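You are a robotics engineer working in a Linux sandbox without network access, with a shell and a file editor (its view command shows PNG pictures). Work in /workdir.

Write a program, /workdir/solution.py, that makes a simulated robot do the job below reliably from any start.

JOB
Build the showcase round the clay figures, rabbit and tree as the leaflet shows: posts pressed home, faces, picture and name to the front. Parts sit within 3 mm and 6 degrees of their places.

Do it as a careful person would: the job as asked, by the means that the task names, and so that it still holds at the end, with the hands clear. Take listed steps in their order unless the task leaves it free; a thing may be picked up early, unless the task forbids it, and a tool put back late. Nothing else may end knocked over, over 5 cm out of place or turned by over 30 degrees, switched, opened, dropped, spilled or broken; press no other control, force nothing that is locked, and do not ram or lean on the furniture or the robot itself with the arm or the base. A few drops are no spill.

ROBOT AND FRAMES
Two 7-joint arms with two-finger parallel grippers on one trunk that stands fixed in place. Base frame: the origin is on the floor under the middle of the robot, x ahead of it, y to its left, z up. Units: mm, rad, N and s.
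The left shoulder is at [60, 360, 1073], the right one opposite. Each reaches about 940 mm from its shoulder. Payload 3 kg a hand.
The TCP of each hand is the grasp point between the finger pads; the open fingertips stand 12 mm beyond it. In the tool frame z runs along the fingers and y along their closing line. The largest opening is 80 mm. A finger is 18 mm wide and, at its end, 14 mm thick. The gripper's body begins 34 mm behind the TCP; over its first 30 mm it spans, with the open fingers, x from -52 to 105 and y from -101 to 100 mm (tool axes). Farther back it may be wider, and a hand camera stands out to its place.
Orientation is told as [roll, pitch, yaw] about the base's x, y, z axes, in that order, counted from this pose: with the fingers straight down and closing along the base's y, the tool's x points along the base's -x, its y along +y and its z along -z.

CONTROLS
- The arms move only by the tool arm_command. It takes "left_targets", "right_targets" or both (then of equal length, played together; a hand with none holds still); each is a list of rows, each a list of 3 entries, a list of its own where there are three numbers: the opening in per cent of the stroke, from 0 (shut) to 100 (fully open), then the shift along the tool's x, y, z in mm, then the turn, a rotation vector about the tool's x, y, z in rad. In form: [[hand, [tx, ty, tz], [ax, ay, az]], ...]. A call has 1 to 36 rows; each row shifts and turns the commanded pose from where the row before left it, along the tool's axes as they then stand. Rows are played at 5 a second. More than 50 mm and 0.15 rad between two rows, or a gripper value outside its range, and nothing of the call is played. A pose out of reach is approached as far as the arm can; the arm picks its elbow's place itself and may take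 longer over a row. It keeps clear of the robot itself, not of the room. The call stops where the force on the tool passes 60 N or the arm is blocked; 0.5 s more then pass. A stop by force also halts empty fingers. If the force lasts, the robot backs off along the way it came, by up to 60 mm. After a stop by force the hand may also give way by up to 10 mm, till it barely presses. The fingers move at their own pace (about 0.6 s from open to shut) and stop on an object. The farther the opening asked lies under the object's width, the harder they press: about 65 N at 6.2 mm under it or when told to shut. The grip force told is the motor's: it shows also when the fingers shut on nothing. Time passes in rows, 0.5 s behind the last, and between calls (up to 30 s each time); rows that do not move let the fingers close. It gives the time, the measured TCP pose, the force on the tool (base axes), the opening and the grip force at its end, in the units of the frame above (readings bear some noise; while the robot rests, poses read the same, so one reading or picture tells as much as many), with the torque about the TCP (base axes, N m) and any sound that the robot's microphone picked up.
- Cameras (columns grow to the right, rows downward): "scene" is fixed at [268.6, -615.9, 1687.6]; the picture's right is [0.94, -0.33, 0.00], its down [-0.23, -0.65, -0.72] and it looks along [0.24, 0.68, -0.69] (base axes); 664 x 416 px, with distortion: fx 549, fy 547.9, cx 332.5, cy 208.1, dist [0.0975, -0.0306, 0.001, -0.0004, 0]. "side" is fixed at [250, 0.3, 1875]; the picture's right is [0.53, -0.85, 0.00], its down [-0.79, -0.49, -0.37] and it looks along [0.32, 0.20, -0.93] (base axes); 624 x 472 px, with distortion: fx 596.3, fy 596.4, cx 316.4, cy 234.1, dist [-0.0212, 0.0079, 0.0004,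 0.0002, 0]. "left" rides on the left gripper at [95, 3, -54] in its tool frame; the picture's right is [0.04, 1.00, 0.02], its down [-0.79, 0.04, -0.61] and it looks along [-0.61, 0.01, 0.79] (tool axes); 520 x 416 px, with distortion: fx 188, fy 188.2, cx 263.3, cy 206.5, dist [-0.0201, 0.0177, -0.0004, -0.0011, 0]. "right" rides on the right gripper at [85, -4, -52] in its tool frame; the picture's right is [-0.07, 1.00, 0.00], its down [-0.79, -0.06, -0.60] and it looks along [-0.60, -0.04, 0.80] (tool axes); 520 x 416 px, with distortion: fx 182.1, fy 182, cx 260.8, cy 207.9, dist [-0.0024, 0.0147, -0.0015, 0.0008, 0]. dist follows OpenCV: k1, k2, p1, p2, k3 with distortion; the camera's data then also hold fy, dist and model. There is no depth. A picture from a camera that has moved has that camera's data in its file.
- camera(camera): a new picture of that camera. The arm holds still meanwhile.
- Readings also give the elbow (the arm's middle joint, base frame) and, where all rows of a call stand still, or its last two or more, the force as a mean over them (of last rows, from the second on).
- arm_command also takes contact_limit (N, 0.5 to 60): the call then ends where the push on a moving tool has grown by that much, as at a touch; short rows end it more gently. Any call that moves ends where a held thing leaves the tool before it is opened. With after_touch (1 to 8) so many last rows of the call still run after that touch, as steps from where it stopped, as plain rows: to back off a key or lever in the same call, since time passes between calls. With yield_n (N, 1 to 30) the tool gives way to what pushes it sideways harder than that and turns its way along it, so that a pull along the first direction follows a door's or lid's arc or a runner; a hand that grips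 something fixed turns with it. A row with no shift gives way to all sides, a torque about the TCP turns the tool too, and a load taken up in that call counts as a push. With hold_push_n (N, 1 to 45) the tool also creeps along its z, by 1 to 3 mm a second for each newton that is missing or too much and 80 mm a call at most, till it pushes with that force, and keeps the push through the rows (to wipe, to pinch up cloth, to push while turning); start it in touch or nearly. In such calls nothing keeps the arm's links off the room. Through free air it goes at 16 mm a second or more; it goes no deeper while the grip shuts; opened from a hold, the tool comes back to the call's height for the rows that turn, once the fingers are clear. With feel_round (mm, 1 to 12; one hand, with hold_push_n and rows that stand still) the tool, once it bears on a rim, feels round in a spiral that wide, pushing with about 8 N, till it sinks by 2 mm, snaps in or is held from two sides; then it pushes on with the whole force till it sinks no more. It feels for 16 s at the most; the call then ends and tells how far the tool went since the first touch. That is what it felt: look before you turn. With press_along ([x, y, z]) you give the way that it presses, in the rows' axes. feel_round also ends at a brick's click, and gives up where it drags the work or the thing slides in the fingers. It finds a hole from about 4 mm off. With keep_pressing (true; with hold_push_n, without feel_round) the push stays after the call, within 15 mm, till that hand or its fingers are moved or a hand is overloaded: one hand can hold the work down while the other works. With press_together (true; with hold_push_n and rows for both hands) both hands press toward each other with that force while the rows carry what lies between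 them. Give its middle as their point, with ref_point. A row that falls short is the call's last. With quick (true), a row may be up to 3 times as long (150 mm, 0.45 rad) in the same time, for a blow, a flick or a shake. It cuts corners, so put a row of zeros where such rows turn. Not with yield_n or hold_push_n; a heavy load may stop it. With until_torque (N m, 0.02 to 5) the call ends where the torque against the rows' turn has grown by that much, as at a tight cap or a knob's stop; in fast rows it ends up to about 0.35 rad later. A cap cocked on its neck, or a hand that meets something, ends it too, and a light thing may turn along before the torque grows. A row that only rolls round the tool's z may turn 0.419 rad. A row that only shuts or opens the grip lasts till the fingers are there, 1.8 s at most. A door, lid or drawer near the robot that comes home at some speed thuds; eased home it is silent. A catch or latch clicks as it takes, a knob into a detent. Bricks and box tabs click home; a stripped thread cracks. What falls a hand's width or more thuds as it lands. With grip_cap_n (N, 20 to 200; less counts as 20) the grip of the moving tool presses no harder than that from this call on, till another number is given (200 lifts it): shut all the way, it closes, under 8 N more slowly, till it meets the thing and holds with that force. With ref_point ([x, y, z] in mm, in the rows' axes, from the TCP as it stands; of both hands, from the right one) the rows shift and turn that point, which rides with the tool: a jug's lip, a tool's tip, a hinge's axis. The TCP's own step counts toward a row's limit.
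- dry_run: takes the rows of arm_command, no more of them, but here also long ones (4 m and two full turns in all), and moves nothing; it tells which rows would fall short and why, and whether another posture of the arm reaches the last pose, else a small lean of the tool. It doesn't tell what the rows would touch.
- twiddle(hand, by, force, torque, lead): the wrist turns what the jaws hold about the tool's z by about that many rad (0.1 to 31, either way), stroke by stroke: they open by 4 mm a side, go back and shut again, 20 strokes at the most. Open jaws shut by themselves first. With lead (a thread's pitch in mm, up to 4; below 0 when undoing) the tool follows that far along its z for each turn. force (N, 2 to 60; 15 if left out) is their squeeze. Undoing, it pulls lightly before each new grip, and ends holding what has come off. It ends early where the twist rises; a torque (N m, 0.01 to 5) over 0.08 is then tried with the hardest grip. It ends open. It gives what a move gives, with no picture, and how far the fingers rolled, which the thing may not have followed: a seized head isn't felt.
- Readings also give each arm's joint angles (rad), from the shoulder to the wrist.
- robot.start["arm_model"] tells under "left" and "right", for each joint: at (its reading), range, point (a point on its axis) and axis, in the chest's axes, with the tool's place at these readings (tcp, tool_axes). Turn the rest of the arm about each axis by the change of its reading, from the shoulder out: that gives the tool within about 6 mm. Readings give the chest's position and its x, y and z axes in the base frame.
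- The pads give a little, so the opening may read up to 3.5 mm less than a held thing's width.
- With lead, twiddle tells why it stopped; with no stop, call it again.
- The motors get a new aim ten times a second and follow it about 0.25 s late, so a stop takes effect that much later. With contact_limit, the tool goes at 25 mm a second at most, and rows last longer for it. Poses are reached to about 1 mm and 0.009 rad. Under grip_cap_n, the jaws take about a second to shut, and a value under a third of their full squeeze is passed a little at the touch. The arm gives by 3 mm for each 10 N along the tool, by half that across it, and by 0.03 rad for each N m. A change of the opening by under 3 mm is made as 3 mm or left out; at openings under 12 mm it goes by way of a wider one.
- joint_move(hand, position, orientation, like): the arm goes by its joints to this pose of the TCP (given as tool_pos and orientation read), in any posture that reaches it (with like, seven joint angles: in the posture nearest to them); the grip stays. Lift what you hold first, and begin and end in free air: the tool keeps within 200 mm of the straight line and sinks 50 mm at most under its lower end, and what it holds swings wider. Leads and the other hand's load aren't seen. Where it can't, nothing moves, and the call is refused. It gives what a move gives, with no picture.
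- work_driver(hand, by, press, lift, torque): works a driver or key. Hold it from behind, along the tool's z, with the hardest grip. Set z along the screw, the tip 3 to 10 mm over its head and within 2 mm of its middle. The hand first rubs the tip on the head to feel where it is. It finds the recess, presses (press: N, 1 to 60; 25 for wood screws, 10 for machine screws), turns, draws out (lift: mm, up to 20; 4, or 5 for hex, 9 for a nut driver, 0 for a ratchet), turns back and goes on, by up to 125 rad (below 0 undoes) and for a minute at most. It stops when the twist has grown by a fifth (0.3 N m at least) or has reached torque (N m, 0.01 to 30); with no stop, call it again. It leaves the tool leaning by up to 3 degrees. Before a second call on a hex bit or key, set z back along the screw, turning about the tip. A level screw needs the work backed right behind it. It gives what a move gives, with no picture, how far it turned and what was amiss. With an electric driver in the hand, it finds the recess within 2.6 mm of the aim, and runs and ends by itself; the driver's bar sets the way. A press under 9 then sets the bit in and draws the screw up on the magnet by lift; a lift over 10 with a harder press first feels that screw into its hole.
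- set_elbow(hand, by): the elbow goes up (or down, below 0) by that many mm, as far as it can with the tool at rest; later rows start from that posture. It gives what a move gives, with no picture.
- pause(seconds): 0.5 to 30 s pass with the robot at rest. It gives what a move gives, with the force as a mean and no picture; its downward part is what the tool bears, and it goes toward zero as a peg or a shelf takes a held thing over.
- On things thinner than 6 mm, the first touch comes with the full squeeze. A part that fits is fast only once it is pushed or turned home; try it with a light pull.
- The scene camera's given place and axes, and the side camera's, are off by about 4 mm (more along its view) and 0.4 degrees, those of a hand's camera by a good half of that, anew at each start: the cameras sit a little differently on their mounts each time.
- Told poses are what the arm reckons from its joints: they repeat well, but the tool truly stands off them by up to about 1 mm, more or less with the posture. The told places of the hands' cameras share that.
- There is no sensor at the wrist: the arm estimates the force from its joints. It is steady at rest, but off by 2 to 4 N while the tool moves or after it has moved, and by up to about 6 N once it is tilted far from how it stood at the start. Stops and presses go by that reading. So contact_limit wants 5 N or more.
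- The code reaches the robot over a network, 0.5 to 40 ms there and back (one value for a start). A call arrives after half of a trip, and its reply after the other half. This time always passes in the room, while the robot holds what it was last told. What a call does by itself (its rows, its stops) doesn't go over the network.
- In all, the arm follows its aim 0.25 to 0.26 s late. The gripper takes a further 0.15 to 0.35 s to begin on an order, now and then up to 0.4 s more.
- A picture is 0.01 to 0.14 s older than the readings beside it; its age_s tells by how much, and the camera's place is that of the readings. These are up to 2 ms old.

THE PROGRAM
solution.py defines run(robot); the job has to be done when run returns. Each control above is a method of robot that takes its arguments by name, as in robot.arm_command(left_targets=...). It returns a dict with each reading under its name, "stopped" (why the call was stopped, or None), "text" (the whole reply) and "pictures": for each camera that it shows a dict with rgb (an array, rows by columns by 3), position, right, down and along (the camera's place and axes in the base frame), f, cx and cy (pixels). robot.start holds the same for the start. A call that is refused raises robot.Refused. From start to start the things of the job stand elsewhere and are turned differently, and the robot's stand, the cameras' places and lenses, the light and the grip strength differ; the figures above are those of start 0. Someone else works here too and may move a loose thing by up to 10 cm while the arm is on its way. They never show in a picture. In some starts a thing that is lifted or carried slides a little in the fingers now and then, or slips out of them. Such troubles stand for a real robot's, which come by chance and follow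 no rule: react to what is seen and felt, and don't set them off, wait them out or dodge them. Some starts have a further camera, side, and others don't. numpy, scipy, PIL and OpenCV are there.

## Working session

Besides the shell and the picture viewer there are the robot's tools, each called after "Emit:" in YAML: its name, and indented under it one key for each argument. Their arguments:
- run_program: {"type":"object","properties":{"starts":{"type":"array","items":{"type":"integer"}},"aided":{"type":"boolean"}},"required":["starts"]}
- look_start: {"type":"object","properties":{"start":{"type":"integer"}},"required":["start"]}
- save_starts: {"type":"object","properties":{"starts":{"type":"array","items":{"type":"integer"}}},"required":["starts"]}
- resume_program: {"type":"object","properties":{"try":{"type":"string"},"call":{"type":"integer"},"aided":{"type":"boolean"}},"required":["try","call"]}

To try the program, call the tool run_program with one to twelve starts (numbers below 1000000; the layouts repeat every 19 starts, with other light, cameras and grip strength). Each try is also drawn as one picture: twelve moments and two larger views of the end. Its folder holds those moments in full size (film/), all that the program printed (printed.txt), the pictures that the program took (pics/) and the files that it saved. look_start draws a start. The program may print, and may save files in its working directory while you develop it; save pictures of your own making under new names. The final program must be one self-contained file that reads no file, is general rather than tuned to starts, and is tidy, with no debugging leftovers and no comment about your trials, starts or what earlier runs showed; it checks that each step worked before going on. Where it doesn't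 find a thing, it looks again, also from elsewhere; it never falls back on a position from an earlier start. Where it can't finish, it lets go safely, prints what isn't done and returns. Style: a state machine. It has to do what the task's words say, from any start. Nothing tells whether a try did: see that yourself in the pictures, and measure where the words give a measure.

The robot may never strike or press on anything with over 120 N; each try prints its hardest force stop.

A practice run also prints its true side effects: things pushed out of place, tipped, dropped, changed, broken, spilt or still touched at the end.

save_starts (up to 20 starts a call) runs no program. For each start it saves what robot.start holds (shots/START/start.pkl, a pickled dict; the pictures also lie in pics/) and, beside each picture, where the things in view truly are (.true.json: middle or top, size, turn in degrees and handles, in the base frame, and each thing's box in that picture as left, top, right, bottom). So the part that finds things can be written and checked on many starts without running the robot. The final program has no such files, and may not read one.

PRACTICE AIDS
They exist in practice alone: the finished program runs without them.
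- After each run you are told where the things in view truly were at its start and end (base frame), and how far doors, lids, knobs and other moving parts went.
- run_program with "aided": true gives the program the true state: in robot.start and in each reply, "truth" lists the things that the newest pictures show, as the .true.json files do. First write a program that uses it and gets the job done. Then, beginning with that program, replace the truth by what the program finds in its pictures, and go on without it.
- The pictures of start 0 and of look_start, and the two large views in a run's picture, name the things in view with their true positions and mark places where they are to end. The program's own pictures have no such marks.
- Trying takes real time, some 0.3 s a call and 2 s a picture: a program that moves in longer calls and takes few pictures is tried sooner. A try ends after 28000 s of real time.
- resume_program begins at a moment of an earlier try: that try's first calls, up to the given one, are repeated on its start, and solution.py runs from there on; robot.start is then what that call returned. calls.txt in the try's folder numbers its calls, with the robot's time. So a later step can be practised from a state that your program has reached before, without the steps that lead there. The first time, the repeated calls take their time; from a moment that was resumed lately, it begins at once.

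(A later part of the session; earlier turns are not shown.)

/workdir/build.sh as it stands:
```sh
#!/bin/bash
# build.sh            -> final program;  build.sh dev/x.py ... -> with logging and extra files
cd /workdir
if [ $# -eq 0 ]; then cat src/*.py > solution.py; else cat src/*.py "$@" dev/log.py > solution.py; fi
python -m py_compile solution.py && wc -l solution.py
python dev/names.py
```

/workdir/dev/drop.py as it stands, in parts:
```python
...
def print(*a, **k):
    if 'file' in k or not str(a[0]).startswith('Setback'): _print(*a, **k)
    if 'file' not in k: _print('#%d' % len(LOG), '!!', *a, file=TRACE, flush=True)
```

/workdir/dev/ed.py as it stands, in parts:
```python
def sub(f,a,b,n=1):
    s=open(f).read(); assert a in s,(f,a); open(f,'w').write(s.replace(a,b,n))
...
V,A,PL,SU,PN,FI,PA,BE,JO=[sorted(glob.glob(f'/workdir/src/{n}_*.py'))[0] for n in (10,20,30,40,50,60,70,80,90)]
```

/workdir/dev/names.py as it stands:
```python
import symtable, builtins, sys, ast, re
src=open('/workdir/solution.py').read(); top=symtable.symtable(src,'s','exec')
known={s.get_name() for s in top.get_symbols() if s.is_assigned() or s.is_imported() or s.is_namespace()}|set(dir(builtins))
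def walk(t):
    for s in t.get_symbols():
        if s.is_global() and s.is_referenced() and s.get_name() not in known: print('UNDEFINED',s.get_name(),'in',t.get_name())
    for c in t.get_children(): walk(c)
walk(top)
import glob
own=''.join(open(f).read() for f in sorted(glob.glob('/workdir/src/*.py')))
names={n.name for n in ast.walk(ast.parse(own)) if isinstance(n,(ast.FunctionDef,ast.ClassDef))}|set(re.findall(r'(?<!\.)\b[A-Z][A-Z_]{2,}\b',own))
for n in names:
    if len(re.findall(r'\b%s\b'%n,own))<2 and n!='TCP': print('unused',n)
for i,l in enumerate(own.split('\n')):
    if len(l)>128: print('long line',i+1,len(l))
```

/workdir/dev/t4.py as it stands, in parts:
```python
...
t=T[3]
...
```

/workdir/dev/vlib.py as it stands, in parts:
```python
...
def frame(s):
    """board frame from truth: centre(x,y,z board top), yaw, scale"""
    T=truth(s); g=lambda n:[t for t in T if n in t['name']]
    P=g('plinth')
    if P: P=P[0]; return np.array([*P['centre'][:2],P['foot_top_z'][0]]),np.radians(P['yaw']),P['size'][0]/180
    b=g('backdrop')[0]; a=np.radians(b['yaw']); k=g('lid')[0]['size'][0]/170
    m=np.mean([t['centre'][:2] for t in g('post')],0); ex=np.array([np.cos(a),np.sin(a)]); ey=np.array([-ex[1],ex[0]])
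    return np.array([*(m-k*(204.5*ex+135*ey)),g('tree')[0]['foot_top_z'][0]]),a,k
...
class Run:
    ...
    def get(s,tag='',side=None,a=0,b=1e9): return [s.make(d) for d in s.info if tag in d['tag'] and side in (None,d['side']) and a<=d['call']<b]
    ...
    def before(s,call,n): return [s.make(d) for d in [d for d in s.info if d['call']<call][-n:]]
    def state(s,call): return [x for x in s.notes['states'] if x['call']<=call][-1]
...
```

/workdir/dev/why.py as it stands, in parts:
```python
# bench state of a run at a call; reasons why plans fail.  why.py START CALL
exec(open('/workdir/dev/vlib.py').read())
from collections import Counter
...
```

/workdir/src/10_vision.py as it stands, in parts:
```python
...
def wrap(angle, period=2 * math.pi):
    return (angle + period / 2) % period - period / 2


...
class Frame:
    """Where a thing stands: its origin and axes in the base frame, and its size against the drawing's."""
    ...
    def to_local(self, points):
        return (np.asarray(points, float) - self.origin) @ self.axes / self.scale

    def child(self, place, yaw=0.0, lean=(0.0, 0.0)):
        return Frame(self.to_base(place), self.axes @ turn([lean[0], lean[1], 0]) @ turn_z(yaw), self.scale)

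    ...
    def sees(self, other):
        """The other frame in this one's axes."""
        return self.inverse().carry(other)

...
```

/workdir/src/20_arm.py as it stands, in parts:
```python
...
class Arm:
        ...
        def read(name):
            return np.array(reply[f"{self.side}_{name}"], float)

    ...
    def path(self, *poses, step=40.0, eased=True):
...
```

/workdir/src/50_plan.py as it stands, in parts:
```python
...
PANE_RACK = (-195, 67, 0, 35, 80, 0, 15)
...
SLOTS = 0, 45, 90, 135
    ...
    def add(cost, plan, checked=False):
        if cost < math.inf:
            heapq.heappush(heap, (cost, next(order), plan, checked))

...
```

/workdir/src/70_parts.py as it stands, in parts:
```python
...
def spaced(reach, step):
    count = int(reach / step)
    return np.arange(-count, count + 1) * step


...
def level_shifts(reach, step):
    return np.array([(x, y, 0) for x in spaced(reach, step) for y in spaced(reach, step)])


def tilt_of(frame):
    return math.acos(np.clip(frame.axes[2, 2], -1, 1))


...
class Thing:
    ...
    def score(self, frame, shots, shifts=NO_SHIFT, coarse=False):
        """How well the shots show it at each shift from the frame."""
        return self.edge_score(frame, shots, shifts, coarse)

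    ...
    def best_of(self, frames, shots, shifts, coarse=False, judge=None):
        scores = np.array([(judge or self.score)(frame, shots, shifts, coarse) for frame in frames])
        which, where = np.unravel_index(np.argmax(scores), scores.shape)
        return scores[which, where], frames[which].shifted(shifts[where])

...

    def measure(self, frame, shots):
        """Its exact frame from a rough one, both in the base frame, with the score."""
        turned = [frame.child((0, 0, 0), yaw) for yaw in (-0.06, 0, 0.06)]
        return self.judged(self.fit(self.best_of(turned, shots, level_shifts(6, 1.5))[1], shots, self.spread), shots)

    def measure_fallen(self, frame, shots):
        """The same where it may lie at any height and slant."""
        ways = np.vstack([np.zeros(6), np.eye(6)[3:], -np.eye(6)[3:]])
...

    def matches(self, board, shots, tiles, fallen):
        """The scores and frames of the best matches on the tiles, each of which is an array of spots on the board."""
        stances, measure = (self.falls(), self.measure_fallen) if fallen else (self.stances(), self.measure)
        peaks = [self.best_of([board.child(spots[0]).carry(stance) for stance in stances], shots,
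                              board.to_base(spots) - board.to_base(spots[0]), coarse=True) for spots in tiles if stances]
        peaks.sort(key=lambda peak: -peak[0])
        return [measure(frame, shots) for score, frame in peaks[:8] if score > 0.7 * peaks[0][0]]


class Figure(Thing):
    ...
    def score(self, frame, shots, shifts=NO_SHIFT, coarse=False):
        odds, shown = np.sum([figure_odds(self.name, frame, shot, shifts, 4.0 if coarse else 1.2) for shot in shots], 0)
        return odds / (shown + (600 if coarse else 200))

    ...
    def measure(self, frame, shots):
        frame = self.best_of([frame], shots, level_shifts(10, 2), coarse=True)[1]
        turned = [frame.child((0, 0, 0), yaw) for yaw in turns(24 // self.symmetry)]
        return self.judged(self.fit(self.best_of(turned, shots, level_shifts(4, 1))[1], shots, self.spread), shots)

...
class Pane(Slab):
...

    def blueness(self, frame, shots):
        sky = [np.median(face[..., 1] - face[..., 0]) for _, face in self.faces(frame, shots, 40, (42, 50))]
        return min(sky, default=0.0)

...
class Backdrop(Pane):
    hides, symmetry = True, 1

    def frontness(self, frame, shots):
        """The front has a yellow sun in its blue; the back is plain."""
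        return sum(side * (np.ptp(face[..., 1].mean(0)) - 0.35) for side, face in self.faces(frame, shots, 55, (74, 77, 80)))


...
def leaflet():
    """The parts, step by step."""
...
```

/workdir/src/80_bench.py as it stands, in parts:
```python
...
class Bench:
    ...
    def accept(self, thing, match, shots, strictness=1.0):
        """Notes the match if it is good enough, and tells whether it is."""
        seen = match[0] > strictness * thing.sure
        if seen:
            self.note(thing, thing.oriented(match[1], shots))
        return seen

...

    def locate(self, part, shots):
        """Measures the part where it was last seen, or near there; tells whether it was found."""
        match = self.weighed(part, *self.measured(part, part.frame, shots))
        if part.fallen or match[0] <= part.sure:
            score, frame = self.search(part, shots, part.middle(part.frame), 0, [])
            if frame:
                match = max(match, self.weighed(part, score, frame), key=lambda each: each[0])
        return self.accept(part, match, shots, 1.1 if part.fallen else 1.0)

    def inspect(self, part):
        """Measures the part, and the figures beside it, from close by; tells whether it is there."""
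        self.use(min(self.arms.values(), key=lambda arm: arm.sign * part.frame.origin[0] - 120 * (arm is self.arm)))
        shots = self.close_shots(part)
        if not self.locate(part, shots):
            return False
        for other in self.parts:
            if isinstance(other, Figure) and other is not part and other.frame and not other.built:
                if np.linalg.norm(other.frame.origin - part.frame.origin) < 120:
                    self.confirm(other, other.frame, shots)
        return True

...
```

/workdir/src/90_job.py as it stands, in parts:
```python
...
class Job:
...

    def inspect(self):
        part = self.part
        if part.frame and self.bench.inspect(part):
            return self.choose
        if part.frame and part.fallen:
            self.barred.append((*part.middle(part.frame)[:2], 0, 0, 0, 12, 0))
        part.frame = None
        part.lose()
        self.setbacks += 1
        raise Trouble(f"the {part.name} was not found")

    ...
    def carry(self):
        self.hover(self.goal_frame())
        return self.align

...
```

View /tmp/m.png

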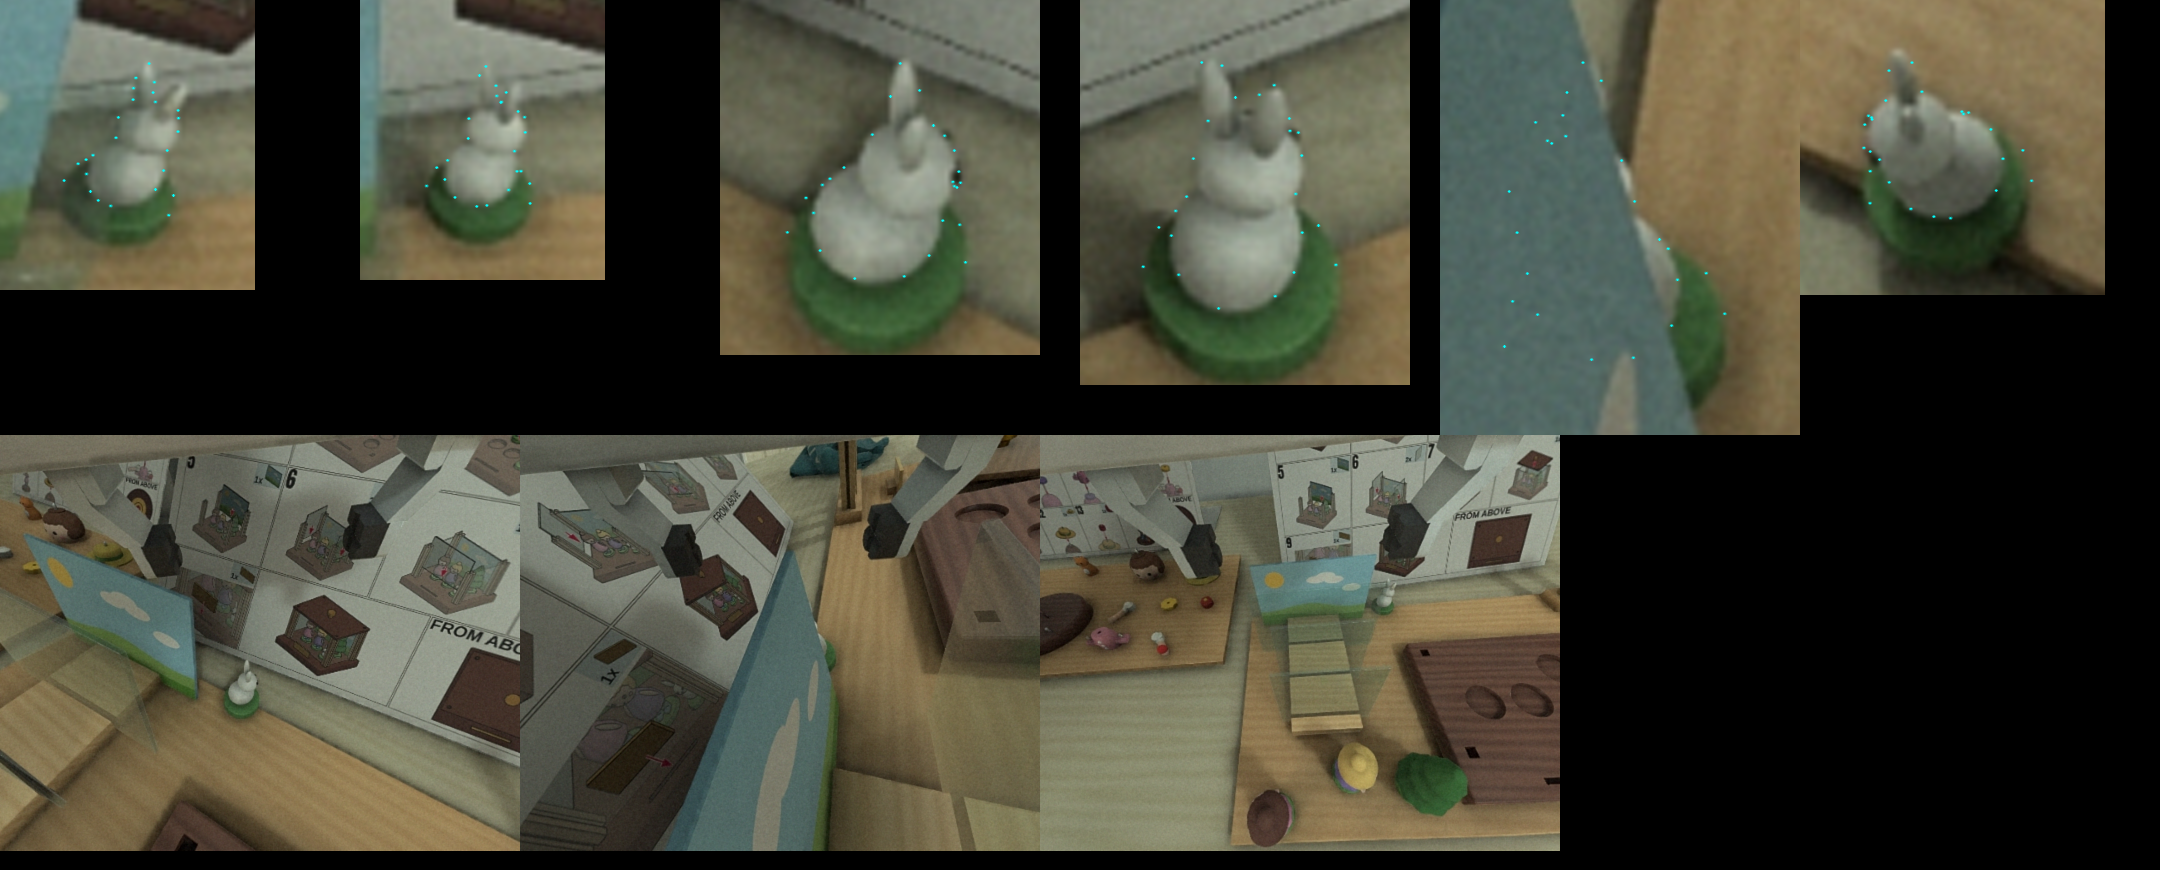

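```bash
cd /workdir && cp -r src old/src_029; grep -n "SLOTS\|PANE_RACK\|STOCK" src/*.py | cut -c1-200; cat dev/ed.py; cat > dev/t60.py <<'EOF'
exec(open('/workdir/dev/vlib.py').read())
import os,re
runs=sorted(os.path.basename(os.path.dirname(f)) for f in glob.glob('/workdir/runs/*/trace.txt') if int(f.split('/')[-2][:3]) in (22,23,24,27,30))
for run in runs[int(sys.argv[1])::2]:
    R=Run(run); out=[]
    for l in open(f'/workdir/runs/{run}/trace.txt'):
        m=re.match(r'#(\d+) INSPECT (backdrop|narrow pane|wide pane)',l)
        if not m: continue
        S=R.before(int(m[1]),2); B=S[0].board
        if S[0].side!='left': continue
        p=[x for x in sum(leaflet(),[]) if x.name==m[2]][0]
        row=[]
        for y in SLOTS:
            spots=np.array([(PANE_RACK[0]+x,y+d,3) for x in spaced(24,4) for d in (-2,0,2)])
            s,f=p.matches(B,S,[spots],False)[0] if p.matches(B,S,[spots],False) else (0,None)
            there=[t['name'] for sh in S for t in sh.truth if ('pane' in t['name'] or 'backdrop' in t['name']) and np.linalg.norm(B.to_local(t['centre'])[:2]-(-195,y))<12]
            there=there[0][0] if there else '-'
            ok=there=={'b':'p'}.get(p.name[0],p.name[0])
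            q=B.sees(f).origin if f else np.zeros(3)
            print(run,m[1],p.name.replace(' ','_'),y,there,int(ok),'%.2f %.1f %.1f %.1f'%(s,q[0]+195,q[1]-y,q[2]),flush=True)
EOF
export OMP_NUM_THREADS=1; (python dev/t60.py 0 > /tmp/p0.txt & python dev/t60.py 1 > /tmp/p1.txt; wait); cat /tmp/p0.txt /tmp/p1.txt > /tmp/p.txt; wc -l /tmp/p.txt; echo true; awk '$6==1' /tmp/p.txt | sort -k7 -n | head -8; echo false; awk '$6==0' /tmp/p.txt | sort -k7 -n -r | head -14
```

```text
src/50_plan.py:10:PANE_RACK = (-195, 67, 0, 35, 80, 0, 15)
src/50_plan.py:14:GROUND = [TABLE, BOARD, PANE_RACK, POST_RACK, HOLDER, PAD]
src/50_plan.py:15:SLOTS = 0, 45, 90, 135
src/50_plan.py:16:STOCK = ([(-195, y + 2, 0, half, 1.5, 5, 101) for y, half in zip(SLOTS, (42, 42, 67, 67))]
src/70_parts.py:400:    nest, side, entry, symmetry, sure = (PANE_RACK, 3), "left", 100.0, 2, 0.3
src/70_parts.py:440:        for y in SLOTS[1::-1]:
src/70_parts.py:441:            slot = LEVEL.child((PANE_RACK[0], y, self.nest[1]), math.pi * round(source.yaw / math.pi))
src/70_parts.py:442:            if tilt_of(source) > 0.1 and top_under(slot.origin[None], solids, 5)[0] <= PANE_RACK[6]:
src/80_bench.py:16:        self.parts, self.plinth, self.stock = parts, Plinth(parts), list(STOCK)
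def sub(f,a,b,n=1):
    s=open(f).read(); assert a in s,(f,a); open(f,'w').write(s.replace(a,b,n))
def between(f,a,b,new):
    s=open(f).read(); i=s.index(a); j=s.index(b,i) if b else len(s); open(f,'w').write(s[:i]+new+s[j:])
import glob
V,A,PL,SU,PN,FI,PA,BE,JO=[sorted(glob.glob(f'/workdir/src/{n}_*.py'))[0] for n in (10,20,30,40,50,60,70,80,90)]
604 /tmp/p.txt
true
023_start412 425 wide_pane 90 w 1 0.34 -0.6 -0.7 3.0
024_start426 338 narrow_pane 0 n 1 0.34 0.3 -0.2 3.2
024_start436 344 narrow_pane 45 n 1 0.34 -0.2 -0.4 3.3
027_start437 387 wide_pane 135 w 1 0.34 -0.1 0.7 3.2
023_start408 348 narrow_pane 0 n 1 0.35 0.1 -0.2 2.7
023_start408 376 narrow_pane 0 n 1 0.35 0.2 0.1 2.8
023_start412 369 narrow_pane 0 n 1 0.35 0.2 -0.2 3.1
030_start517 561 wide_pane 135 w 1 0.35 -0.8 0.1 3.4
false
027_start449 303 backdrop 135 w 0 0.27 19.0 1.7 3.0
024_start430 507 wide_pane 135 - 0 0.27 -10.5 -4.7 3.3
024_start430 338 backdrop 135 w 0 0.25 19.9 0.4 3.1
022_start391 346 backdrop 135 w 0 0.25 -0.2 2.8 2.7
022_start384 539 narrow_pane 135 w 0 0.25 25.6 2.9 3.0
027_start448 372 backdrop 135 w 0 0.23 21.5 2.1 2.9
024_start420 307 backdrop 135 w 0 0.23 22.8 2.6 2.8
022_start382 327 backdrop 135 w 0 0.23 23.8 0.8 2.9
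027_start468 300 backdrop 135 w 0 0.22 22.5 1.6 2.9
024_start436 316 backdrop 135 w 0 0.22 19.5 -0.7 3.1
024_start429 329 backdrop 135 w 0 0.22 20.8 -1.6 3.2
030_start517 477 backdrop 135 w 0 0.21 22.7 2.7 2.9
027_start467 353 backdrop 135 w 0 0.21 22.5 1.1 2.9
024_start422 307 backdrop 135 w 0 0.21 0.6 3.8 2.8
```

```bash
cd /workdir && awk '$6==0 && $3!="backdrop"' /tmp/p.txt | sort -k7 -n -r | head -6; sed -n '/^class Arm/,$p' src/20_arm.py
```

```text
024_start430 507 wide_pane 135 - 0 0.27 -10.5 -4.7 3.3
022_start384 539 narrow_pane 135 w 0 0.25 25.6 2.9 3.0
024_start429 548 wide_pane 90 - 0 0.15 -31.5 1.3 3.0
024_start429 548 wide_pane 45 - 0 0.15 -30.1 3.4 3.0
024_start429 548 wide_pane 0 - 0 0.15 30.2 -6.2 2.9
024_start429 494 wide_pane 0 - 0 0.15 30.0 -3.5 3.0
class Arm:
    """One arm with its gripper and camera."""

    def __init__(self, robot, side):
        self.robot, self.side = robot, side
        self.sign = 1 if side == "left" else -1
        model = robot.start["arm_model"][side]
        joints = np.array(model["point"], float)
        self.shoulder = joints[0] + robot.start["chest position"]
        self.span = np.linalg.norm(joints[3] - joints[0]) + np.linalg.norm(joints[4] - joints[3])
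        to_wrist = np.array(model["tool_axes"]) @ (joints[4] - model["tcp"])
        self.wrist_back, self.wrist_aside = -to_wrist[2], math.hypot(*to_wrist[:2])
        self.pose, self.snapped = np.zeros(6), False
        self.take(robot.start)
        self.aim = self.pose.copy()
        self.asked = min(self.opening, STROKE)
        self.fix, self.board, self.leaflet = np.zeros(6), None, None
        self.mounts, self.tones = [], []
        self.rest = np.array([600.0, self.sign * 560.0, self.shoulder[2] - 80, 0, 0, 0])
        self.easy_joints = list(model["at"])

    def take(self, reply):
        def read(name):
            return np.array(reply[f"{self.side}_{name}"], float)

        roll, pitch, yaw = read("orientation")
        axes = turn_z(yaw) @ turn([0, pitch, 0]) @ turn([roll, 0, 0]) @ FINGERS_DOWN
        self.pose = pose_of(read("tool_pos"), axes, self.pose[3])
        self.joints, self.opening = read("joint angles"), float(read("opening"))
        self.snapped |= "snap" in str(reply.get("heard"))

    def slack(self, pose):
        """How far the arm is from being fully stretched at this pose."""
        back = -axes_of(pose)[:, 2]
        way = self.shoulder - pose[:3] - self.wrist_back * back
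        along = way @ back
        return self.span - math.hypot(along, np.linalg.norm(way - along * back) - self.wrist_aside)

    def easy_yaw(self, place):
        """The yaw at which the last joint is in the middle of its range."""
        way = place[:2] - self.shoulder[:2]
        return math.atan2(way[1], way[0]) - self.sign * math.pi / 4

    def holding(self, held, frame):
        """The pose at which a thing that is held so has this frame on the board."""
        tool = self.board.carry(frame).carry(held.inverse())
        return pose_of(tool.origin, tool.axes, self.easy_yaw(tool.origin))

    def within_reach(self, pose, slack=22.0):
        """The pose, leant toward the shoulder no more than it takes to reach it."""
        pose = np.array(pose, float)
        step = 0.03 * np.cross(UP, unit((self.shoulder - pose[:3]) * [1, 1, 0]))[:2]
        for _ in range(18):
            if self.slack(pose) < slack:
                pose[4:] += step
        while self.slack(pose) < slack:
            pose[:2] += 5 * unit(self.shoulder[:2] - pose[:2])
        return pose

    def targets(self, path):
        """The rows that lead through the poses, as the argument of a call."""
        rows = []
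        for last, pose in zip([self.aim, *path], path):
            step = frame_of(last).sees(frame_of(pose))
            rows.append([100 * self.asked / STROKE, step.origin.tolist(), cv2.Rodrigues(step.axes)[0].ravel().tolist()])
        return {f"{self.side}_targets": rows}

    def can_follow(self, poses):
        poses = [self.within_reach(pose, 3.0) for pose in poses]
        path = [step for ends in zip([self.aim, *poses], poses) for step in np.linspace(*ends, 6)[1:]]
        return "fall short" not in self.robot.dry_run(**self.targets(path))["text"]

    def cramped(self):
        """Whether the shoulder or the wrist has swung over into a posture that leaves little play."""
        return (self.joints[1] < 0 and abs(self.joints[2]) > 1.2) or abs(self.joints[4]) > 1.7

    def unwind(self):
        """Goes from its rest into free air, takes its easy posture there and comes back."""
        self.move(shifted(self.rest, (-120, -40 * self.sign, 70)))
        self.take(self.robot.joint_move(hand=self.side, position=self.aim[:3].tolist(), orientation=[0, 0, 0],
                                        like=self.easy_joints))
        self.aim = self.pose.copy()
        self.move(self.rest)

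    def play(self, path, **options):
        """Sends the poses as rows, one each; returns why the arm stopped early, if it did."""
        for first in range(0, len(path), 36):
            part = path[first:first + 36]
            reply = self.robot.arm_command(**self.targets(part), **options)
            self.pose[3] = (self.aim[3] + part[-1][3]) / 2
            self.take(reply)
            self.aim = aim_after_stop([self.aim, *part], self.pose) if reply["stopped"] else np.array(part[-1], float)
            if reply["stopped"]:
                return reply["stopped"]
        return None

    def path(self, *poses, step=40.0, eased=True):
        rows, last = [], self.aim
        for pose in poses:
            way = np.asarray(pose, float) - last
            size = max(np.linalg.norm(way[:3]) / step, (abs(way[3]) + np.linalg.norm(way[4:])) / 0.14)
            count = max(1, math.ceil(size))
            shares = np.r_[0.4, np.ones(count), 0.4] if eased and count > 1 else np.ones(count)
            rows += [last + way * t for t in np.cumsum(shares) / shares.sum()]
            last = rows[-1]
        return rows

    def move(self, *poses, step=40.0, settle=0):
        """Goes through free air along the poses and stands still for some rows."""
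        rows = self.path(*poses, step=step)
        stopped = self.play(rows + [rows[-1]] * settle)
        miss = self.pose - rows[-1]
        if stopped or np.linalg.norm(miss[:3]) > 6 or np.linalg.norm(miss[3:]) > 0.06:
            self.aim = self.pose.copy()
            raise Trouble(f"the {self.side} arm did not get there ({stopped or 'it fell short'})")
        self.aim += 0.3 * miss

    def feel(self, pose, limit=7.0, step=5.0):
        """Goes toward the pose; tells whether it met something, which it did if a second go gets no farther."""
        way = unit(pose[:3] - self.aim[:3])
        for go in range(6):
            before = self.pose[:3].copy()
            if not self.play(self.path(pose, step=step, eased=False) + [pose], contact_limit=limit):
                return False
            if self.snapped or (go and (self.pose[:3] - before) @ way < 1.0):
                break
            step = min(step, 2.5)
        return True

    def feel_along(self, poses, limit=7.0):
        return any(self.feel(pose, limit) for pose in poses)

    def grip(self, opening, force=None):
        self.asked, self.snapped = float(np.clip(opening, 0, STROKE)), False
        self.play([self.aim] * 2, **({} if force is None else {"grip_cap_n": force}))

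    def look(self):
        """A picture of the hand's camera, with the fingers masked and the tool's pose beside it."""
        shot = Shot(self.robot.camera(camera=self.side)["pictures"][self.side], self.fix)
        self.mounts.append(shot.told_axes @ np.c_[axes_of(self.pose), self.pose[:3] - shot.told_place])
        mount = np.mean(self.mounts, 0)
        u, _, vt = np.linalg.svd(shot.told_axes.T @ mount[:, :3])
        shot.tool = Frame(shot.told_place + shot.told_axes.T @ mount[:, 3], u @ vt)
        self.tones.append(shot.rgb.mean((0, 1)))
        shot.opening, shot.tone = self.opening, np.mean(self.tones[:2], 0)
        half = self.opening / 2
        for s in (-1, 1):
            pad = corners((-10, half - 2, -8), (10, half + 17, 12))
            shank = np.vstack([corners((-11, half + 4, -6), (11, half + 18, -6)),
                               corners((-12, half + 9, -38), (12, half + 29, -21))])
            for body in (pad, shank):
                shot = shot.without(shot.tool.to_base(body * [1, s, 1]))
        return shot.without(shot.tool.to_base(corners((-20, -100, -60), (22, 100, -33))))
```

```bash
cd /workdir && for f in runs/0{22,23,24,27,30}_*/trace.txt; do awk -v f=$(basename $(dirname $f)) '/^#[0-9]+ [A-Z]/{st=$2; if($2=="INSPECT")p=$3" "$4} /slipped out|left the tool.*measured one\)|has slid/{ if($2=="!!") print f, st, p, substr($0,index($0,"Setback")+9,70)}' $f; done
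```

```text
022_start384 CARRY narrow pane the left arm did not get there (stopped in row 5 (left hand): the held
022_start386 LIFT post t=600 the post slipped out of the fingers
022_start392 LIFT post t=485 the post has slid in the fingers
023_start399 LIFT rabbit t=123 the rabbit has slid in the fingers
024_start430 LIFT post t=558 the post slipped out of the fingers
027_start440 LIFT wide pane the wide pane slipped out of the fingers
027_start440 CARRY name plate the right arm did not get there (stopped in row 20 (right hand): the h
027_start446 CARRY name plate the right arm did not get there (stopped in row 27 (right hand): the h
027_start448 LIFT post t=602 the post has slid in the fingers
030_start517 CARRY tree t=63 the left arm did not get there (stopped in row 14 (left hand): the hel
```

```bash
cd /workdir && cat > dev/t61.py <<'EOF'
exec(open('/workdir/dev/vlib.py').read())
import os,re
runs=sorted(os.path.basename(os.path.dirname(f)) for f in glob.glob('/workdir/runs/*/trace.txt') if int(f.split('/')[-2][:3]) in (23,27,30))
for run in runs[int(sys.argv[1])::2]:
    R=Run(run)
    for l in open(f'/workdir/runs/{run}/trace.txt'):
        m=re.match(r'#(\d+) INSPECT (backdrop|narrow pane|wide pane|lid)',l)
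        if not m: continue
        S=R.before(int(m[1]),2); B=S[0].board; st=R.state(int(m[1])); P=Frame(*st['plinth'])
        for i,p in enumerate(sum(leaflet(),[])):
            if not isinstance(p,Pane): continue
            ms=p.matches(B.carry(P.carry(p.home)),S,[np.zeros((1,3))],False)
            print(run,m[1],S[0].side,p.name.replace(' ','_')+str(i),int(st['built'][i]),'%.2f'%(ms[0][0] if ms else 0),flush=True)
EOF
export OMP_NUM_THREADS=1; (python dev/t61.py 0 > /tmp/p0.txt & python dev/t61.py 1 > /tmp/p1.txt; wait); cat /tmp/p0.txt /tmp/p1.txt | python -c "
import sys,collections,numpy as np
D=collections.defaultdict(list)
for l in sys.stdin:
    a=l.split(); D[a[3],a[2],a[4]].append(float(a[5]))
for k in sorted(D): print(k,len(D[k]),np.percentile(D[k],[0,25,50,75,100]).round(2))"
```

```text
('backdrop8', 'left', '0') 21 [0. 0. 0. 0. 0.]
('backdrop8', 'left', '1') 68 [0.   0.39 0.42 0.45 0.49]
('backdrop8', 'right', '1') 21 [0.   0.44 0.48 0.52 0.55]
('narrow_pane10', 'left', '0') 51 [0.   0.12 0.19 0.23 0.3 ]
('narrow_pane10', 'left', '1') 38 [0.   0.24 0.27 0.28 0.33]
('narrow_pane10', 'right', '1') 21 [0.   0.2  0.28 0.32 0.42]
('narrow_pane9', 'left', '0') 54 [0.   0.08 0.15 0.19 0.38]
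('narrow_pane9', 'left', '1') 35 [0.1  0.18 0.22 0.26 0.3 ]
('narrow_pane9', 'right', '1') 21 [0.17 0.22 0.24 0.27 0.3 ]
('wide_pane11', 'left', '0') 89 [0.   0.09 0.15 0.18 0.32]
('wide_pane11', 'right', '1') 21 [0.   0.   0.   0.2  0.28]
```

```bash
cd /workdir && python - <<'EOF'
exec(open('dev/ed.py').read())
sub(PA,'''(PANE_RACK, 3), "left", 100.0, 2, 0.3
''','''(PANE_RACK, 3), "left", 100.0, 2, 0.27
''')
sub(PA,'''    def blueness(self, frame, shots):''','''    def matches(self, board, shots, tiles, fallen):
        """It can only stand in a slot of the rack."""
        slots = [np.array([(PANE_RACK[0] + x, y, self.nest[1]) for x in spaced(24, self.grid)]) for y in SLOTS]
        return super().matches(board, shots, slots, fallen)

    def blueness(self, frame, shots):''')
sub(PA,'''    hides, symmetry = True, 1
''','''    hides, symmetry, sure = True, 1, 0.38
''')
sub(PA,'''    def measure(self, frame, shots):
        frame = self.best_of([frame], shots, level_shifts(10, 2), coarse=True)[1]
''','''    def measure(self, frame, shots):
        """Where two shots show it clearly, those in which something hides it are left out."""
        frame = self.best_of([frame], shots, level_shifts(10, 2), coarse=True)[1]
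        odds = [self.score(frame, [shot])[0] for shot in shots]
        if sum(each > 0.5 for each in odds) > 1:
            shots = [shot for shot, each in zip(shots, odds) if each > 0.25]
''')
sub(BE,'''    def locate(self, part, shots):
''','''    def locate(self, part, shots, lenient):
''')
sub(BE,'''        return self.accept(part, match, shots, 1.1 if part.fallen else 1.0)

    def inspect(self, part):''','''        strictness = 0.8 if lenient and tilt_of(match[1]) < 0.15 else 1.1
        return self.accept(part, match, shots, strictness if part.fallen else 1.0)

    def inspect(self, part, lenient):''')
sub(BE,'''self.locate(part, shots):''','''self.locate(part, shots, lenient):''')
sub(JO,'''    def inspect(self):
        part = self.part
        if part.frame and self.bench.inspect(part):''','''    def inspect(self):
        """At a second look, a part that stands and has not been handled yet need not show quite so clearly."""
        part = self.part
        if part.frame and self.bench.inspect(part, lenient=not self.begun):''')
EOF
grep -n "inspect(\|locate(" dev/mock.py dev/why.py dev/lie.py | head
cat > dev/t62.py <<'EOF'
exec(open('/workdir/dev/vlib.py').read())
import os,re
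runs=sorted(os.path.basename(os.path.dirname(f)) for f in glob.glob('/workdir/runs/*/trace.txt') if int(f.split('/')[-2][:3]) in (22,23,24,27,30))
for run in runs[int(sys.argv[1])::2]:
    R=Run(run); st=''; done=set()
    for l in open(f'/workdir/runs/{run}/trace.txt'):
        m=re.match(r'#\d+ ([A-Z]+) ?([a-z ]*?)( t=\d+)?\s*$',l)
        if m: st=(m[1],m[2])
        m=re.match(r'#(\d+) +measure (rabbit|tree|pink figure|purple figure) 4 s(\S+) .*true \((\S+) (\S+) (\S+)\) y(\S+)',l)
        if not m or st!=('INSPECT',m[2]) or m[2] in done: continue
        done.add(m[2])
        S=R.before(int(m[1]),4); B=S[0].board; F=B.child([float(m[i])+1.5 for i in (4,5)]+[0],0)
        for p in sum(leaflet(),[])[:4]:
            if p.name!=m[2] and int(run[:3])<27: continue
            s,f=p.measure(F,S); q=B.sees(f)
            print(run,m[1],m[2].split()[0],p.name.split()[0],int(p.name==m[2]),m[3],'%.2f'%s,'%.1f'%np.linalg.norm(q.origin[:2]-[float(m[4]),float(m[5])]),'%.0f'%abs(np.degrees(wrap(q.yaw-np.radians(float(m[7]))))),flush=True)
EOF
export OMP_NUM_THREADS=1; time (python dev/t62.py 0 > /tmp/p0.txt & python dev/t62.py 1 > /tmp/p1.txt; wait); cat /tmp/p0.txt /tmp/p1.txt > /tmp/p.txt; wc -l /tmp/p.txt; echo true-old; awk '$5==1' /tmp/p.txt | sort -k6 -n | head -6; echo true-new; awk '$5==1' /tmp/p.txt | sort -k7 -n | head -6; echo yaw;  awk '$5==1 && $3!="tree"' /tmp/p.txt | sort -k9 -n -r | head -4; echo false; awk '$5==0' /tmp/p.txt | sort -k7 -n -r | head -8
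```

```text
226 /tmp/p.txt
true-old
023_start399 71 rabbit rabbit 1 -0.24 0.67 1.1 1
030_start519 40 rabbit rabbit 1 0.39 0.62 0.8 1
022_start386 40 rabbit rabbit 1 0.42 0.64 1.3 0
024_start424 40 rabbit rabbit 1 0.48 0.64 0.2 1
030_start517 188 rabbit rabbit 1 0.50 0.59 0.9 1
024_start436 71 rabbit rabbit 1 0.55 0.55 1.2 1
true-new
024_start436 71 rabbit rabbit 1 0.55 0.55 1.2 1
022_start386 153 purple purple 1 0.58 0.58 0.8 0
023_start408 152 purple purple 1 0.58 0.58 1.7 1
023_start409 111 purple purple 1 0.58 0.58 0.4 2
027_start438 119 purple purple 1 0.58 0.58 0.7 0
022_start384 149 purple purple 1 0.59 0.59 0.5 0
yaw
027_start440 151 purple purple 1 0.63 0.63 0.9 2
024_start430 112 pink pink 1 0.67 0.67 0.8 2
024_start422 110 pink pink 1 0.69 0.69 0.6 2
023_start409 111 purple purple 1 0.58 0.58 0.4 2
false
030_start517 294 purple pink 0 0.62 0.13 0.4 1
027_start468 151 purple pink 0 0.61 0.13 0.5 0
027_start440 151 purple pink 0 0.63 0.01 0.9 2
027_start448 113 purple pink 0 0.62 -0.00 0.8 0
027_start441 149 purple pink 0 0.61 -0.10 1.0 0
027_start452 150 purple pink 0 0.60 -0.11 1.0 0
027_start444 150 purple pink 0 0.59 -0.11 0.3 0
027_start438 161 pink purple 0 0.65 -0.13 0.7 1
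real	1m49.441s
user	3m28.857s
sys	0m1.971s
```

```bash
cd /workdir; ./build.sh dev/trace.py
```

```text
2167 solution.py
```

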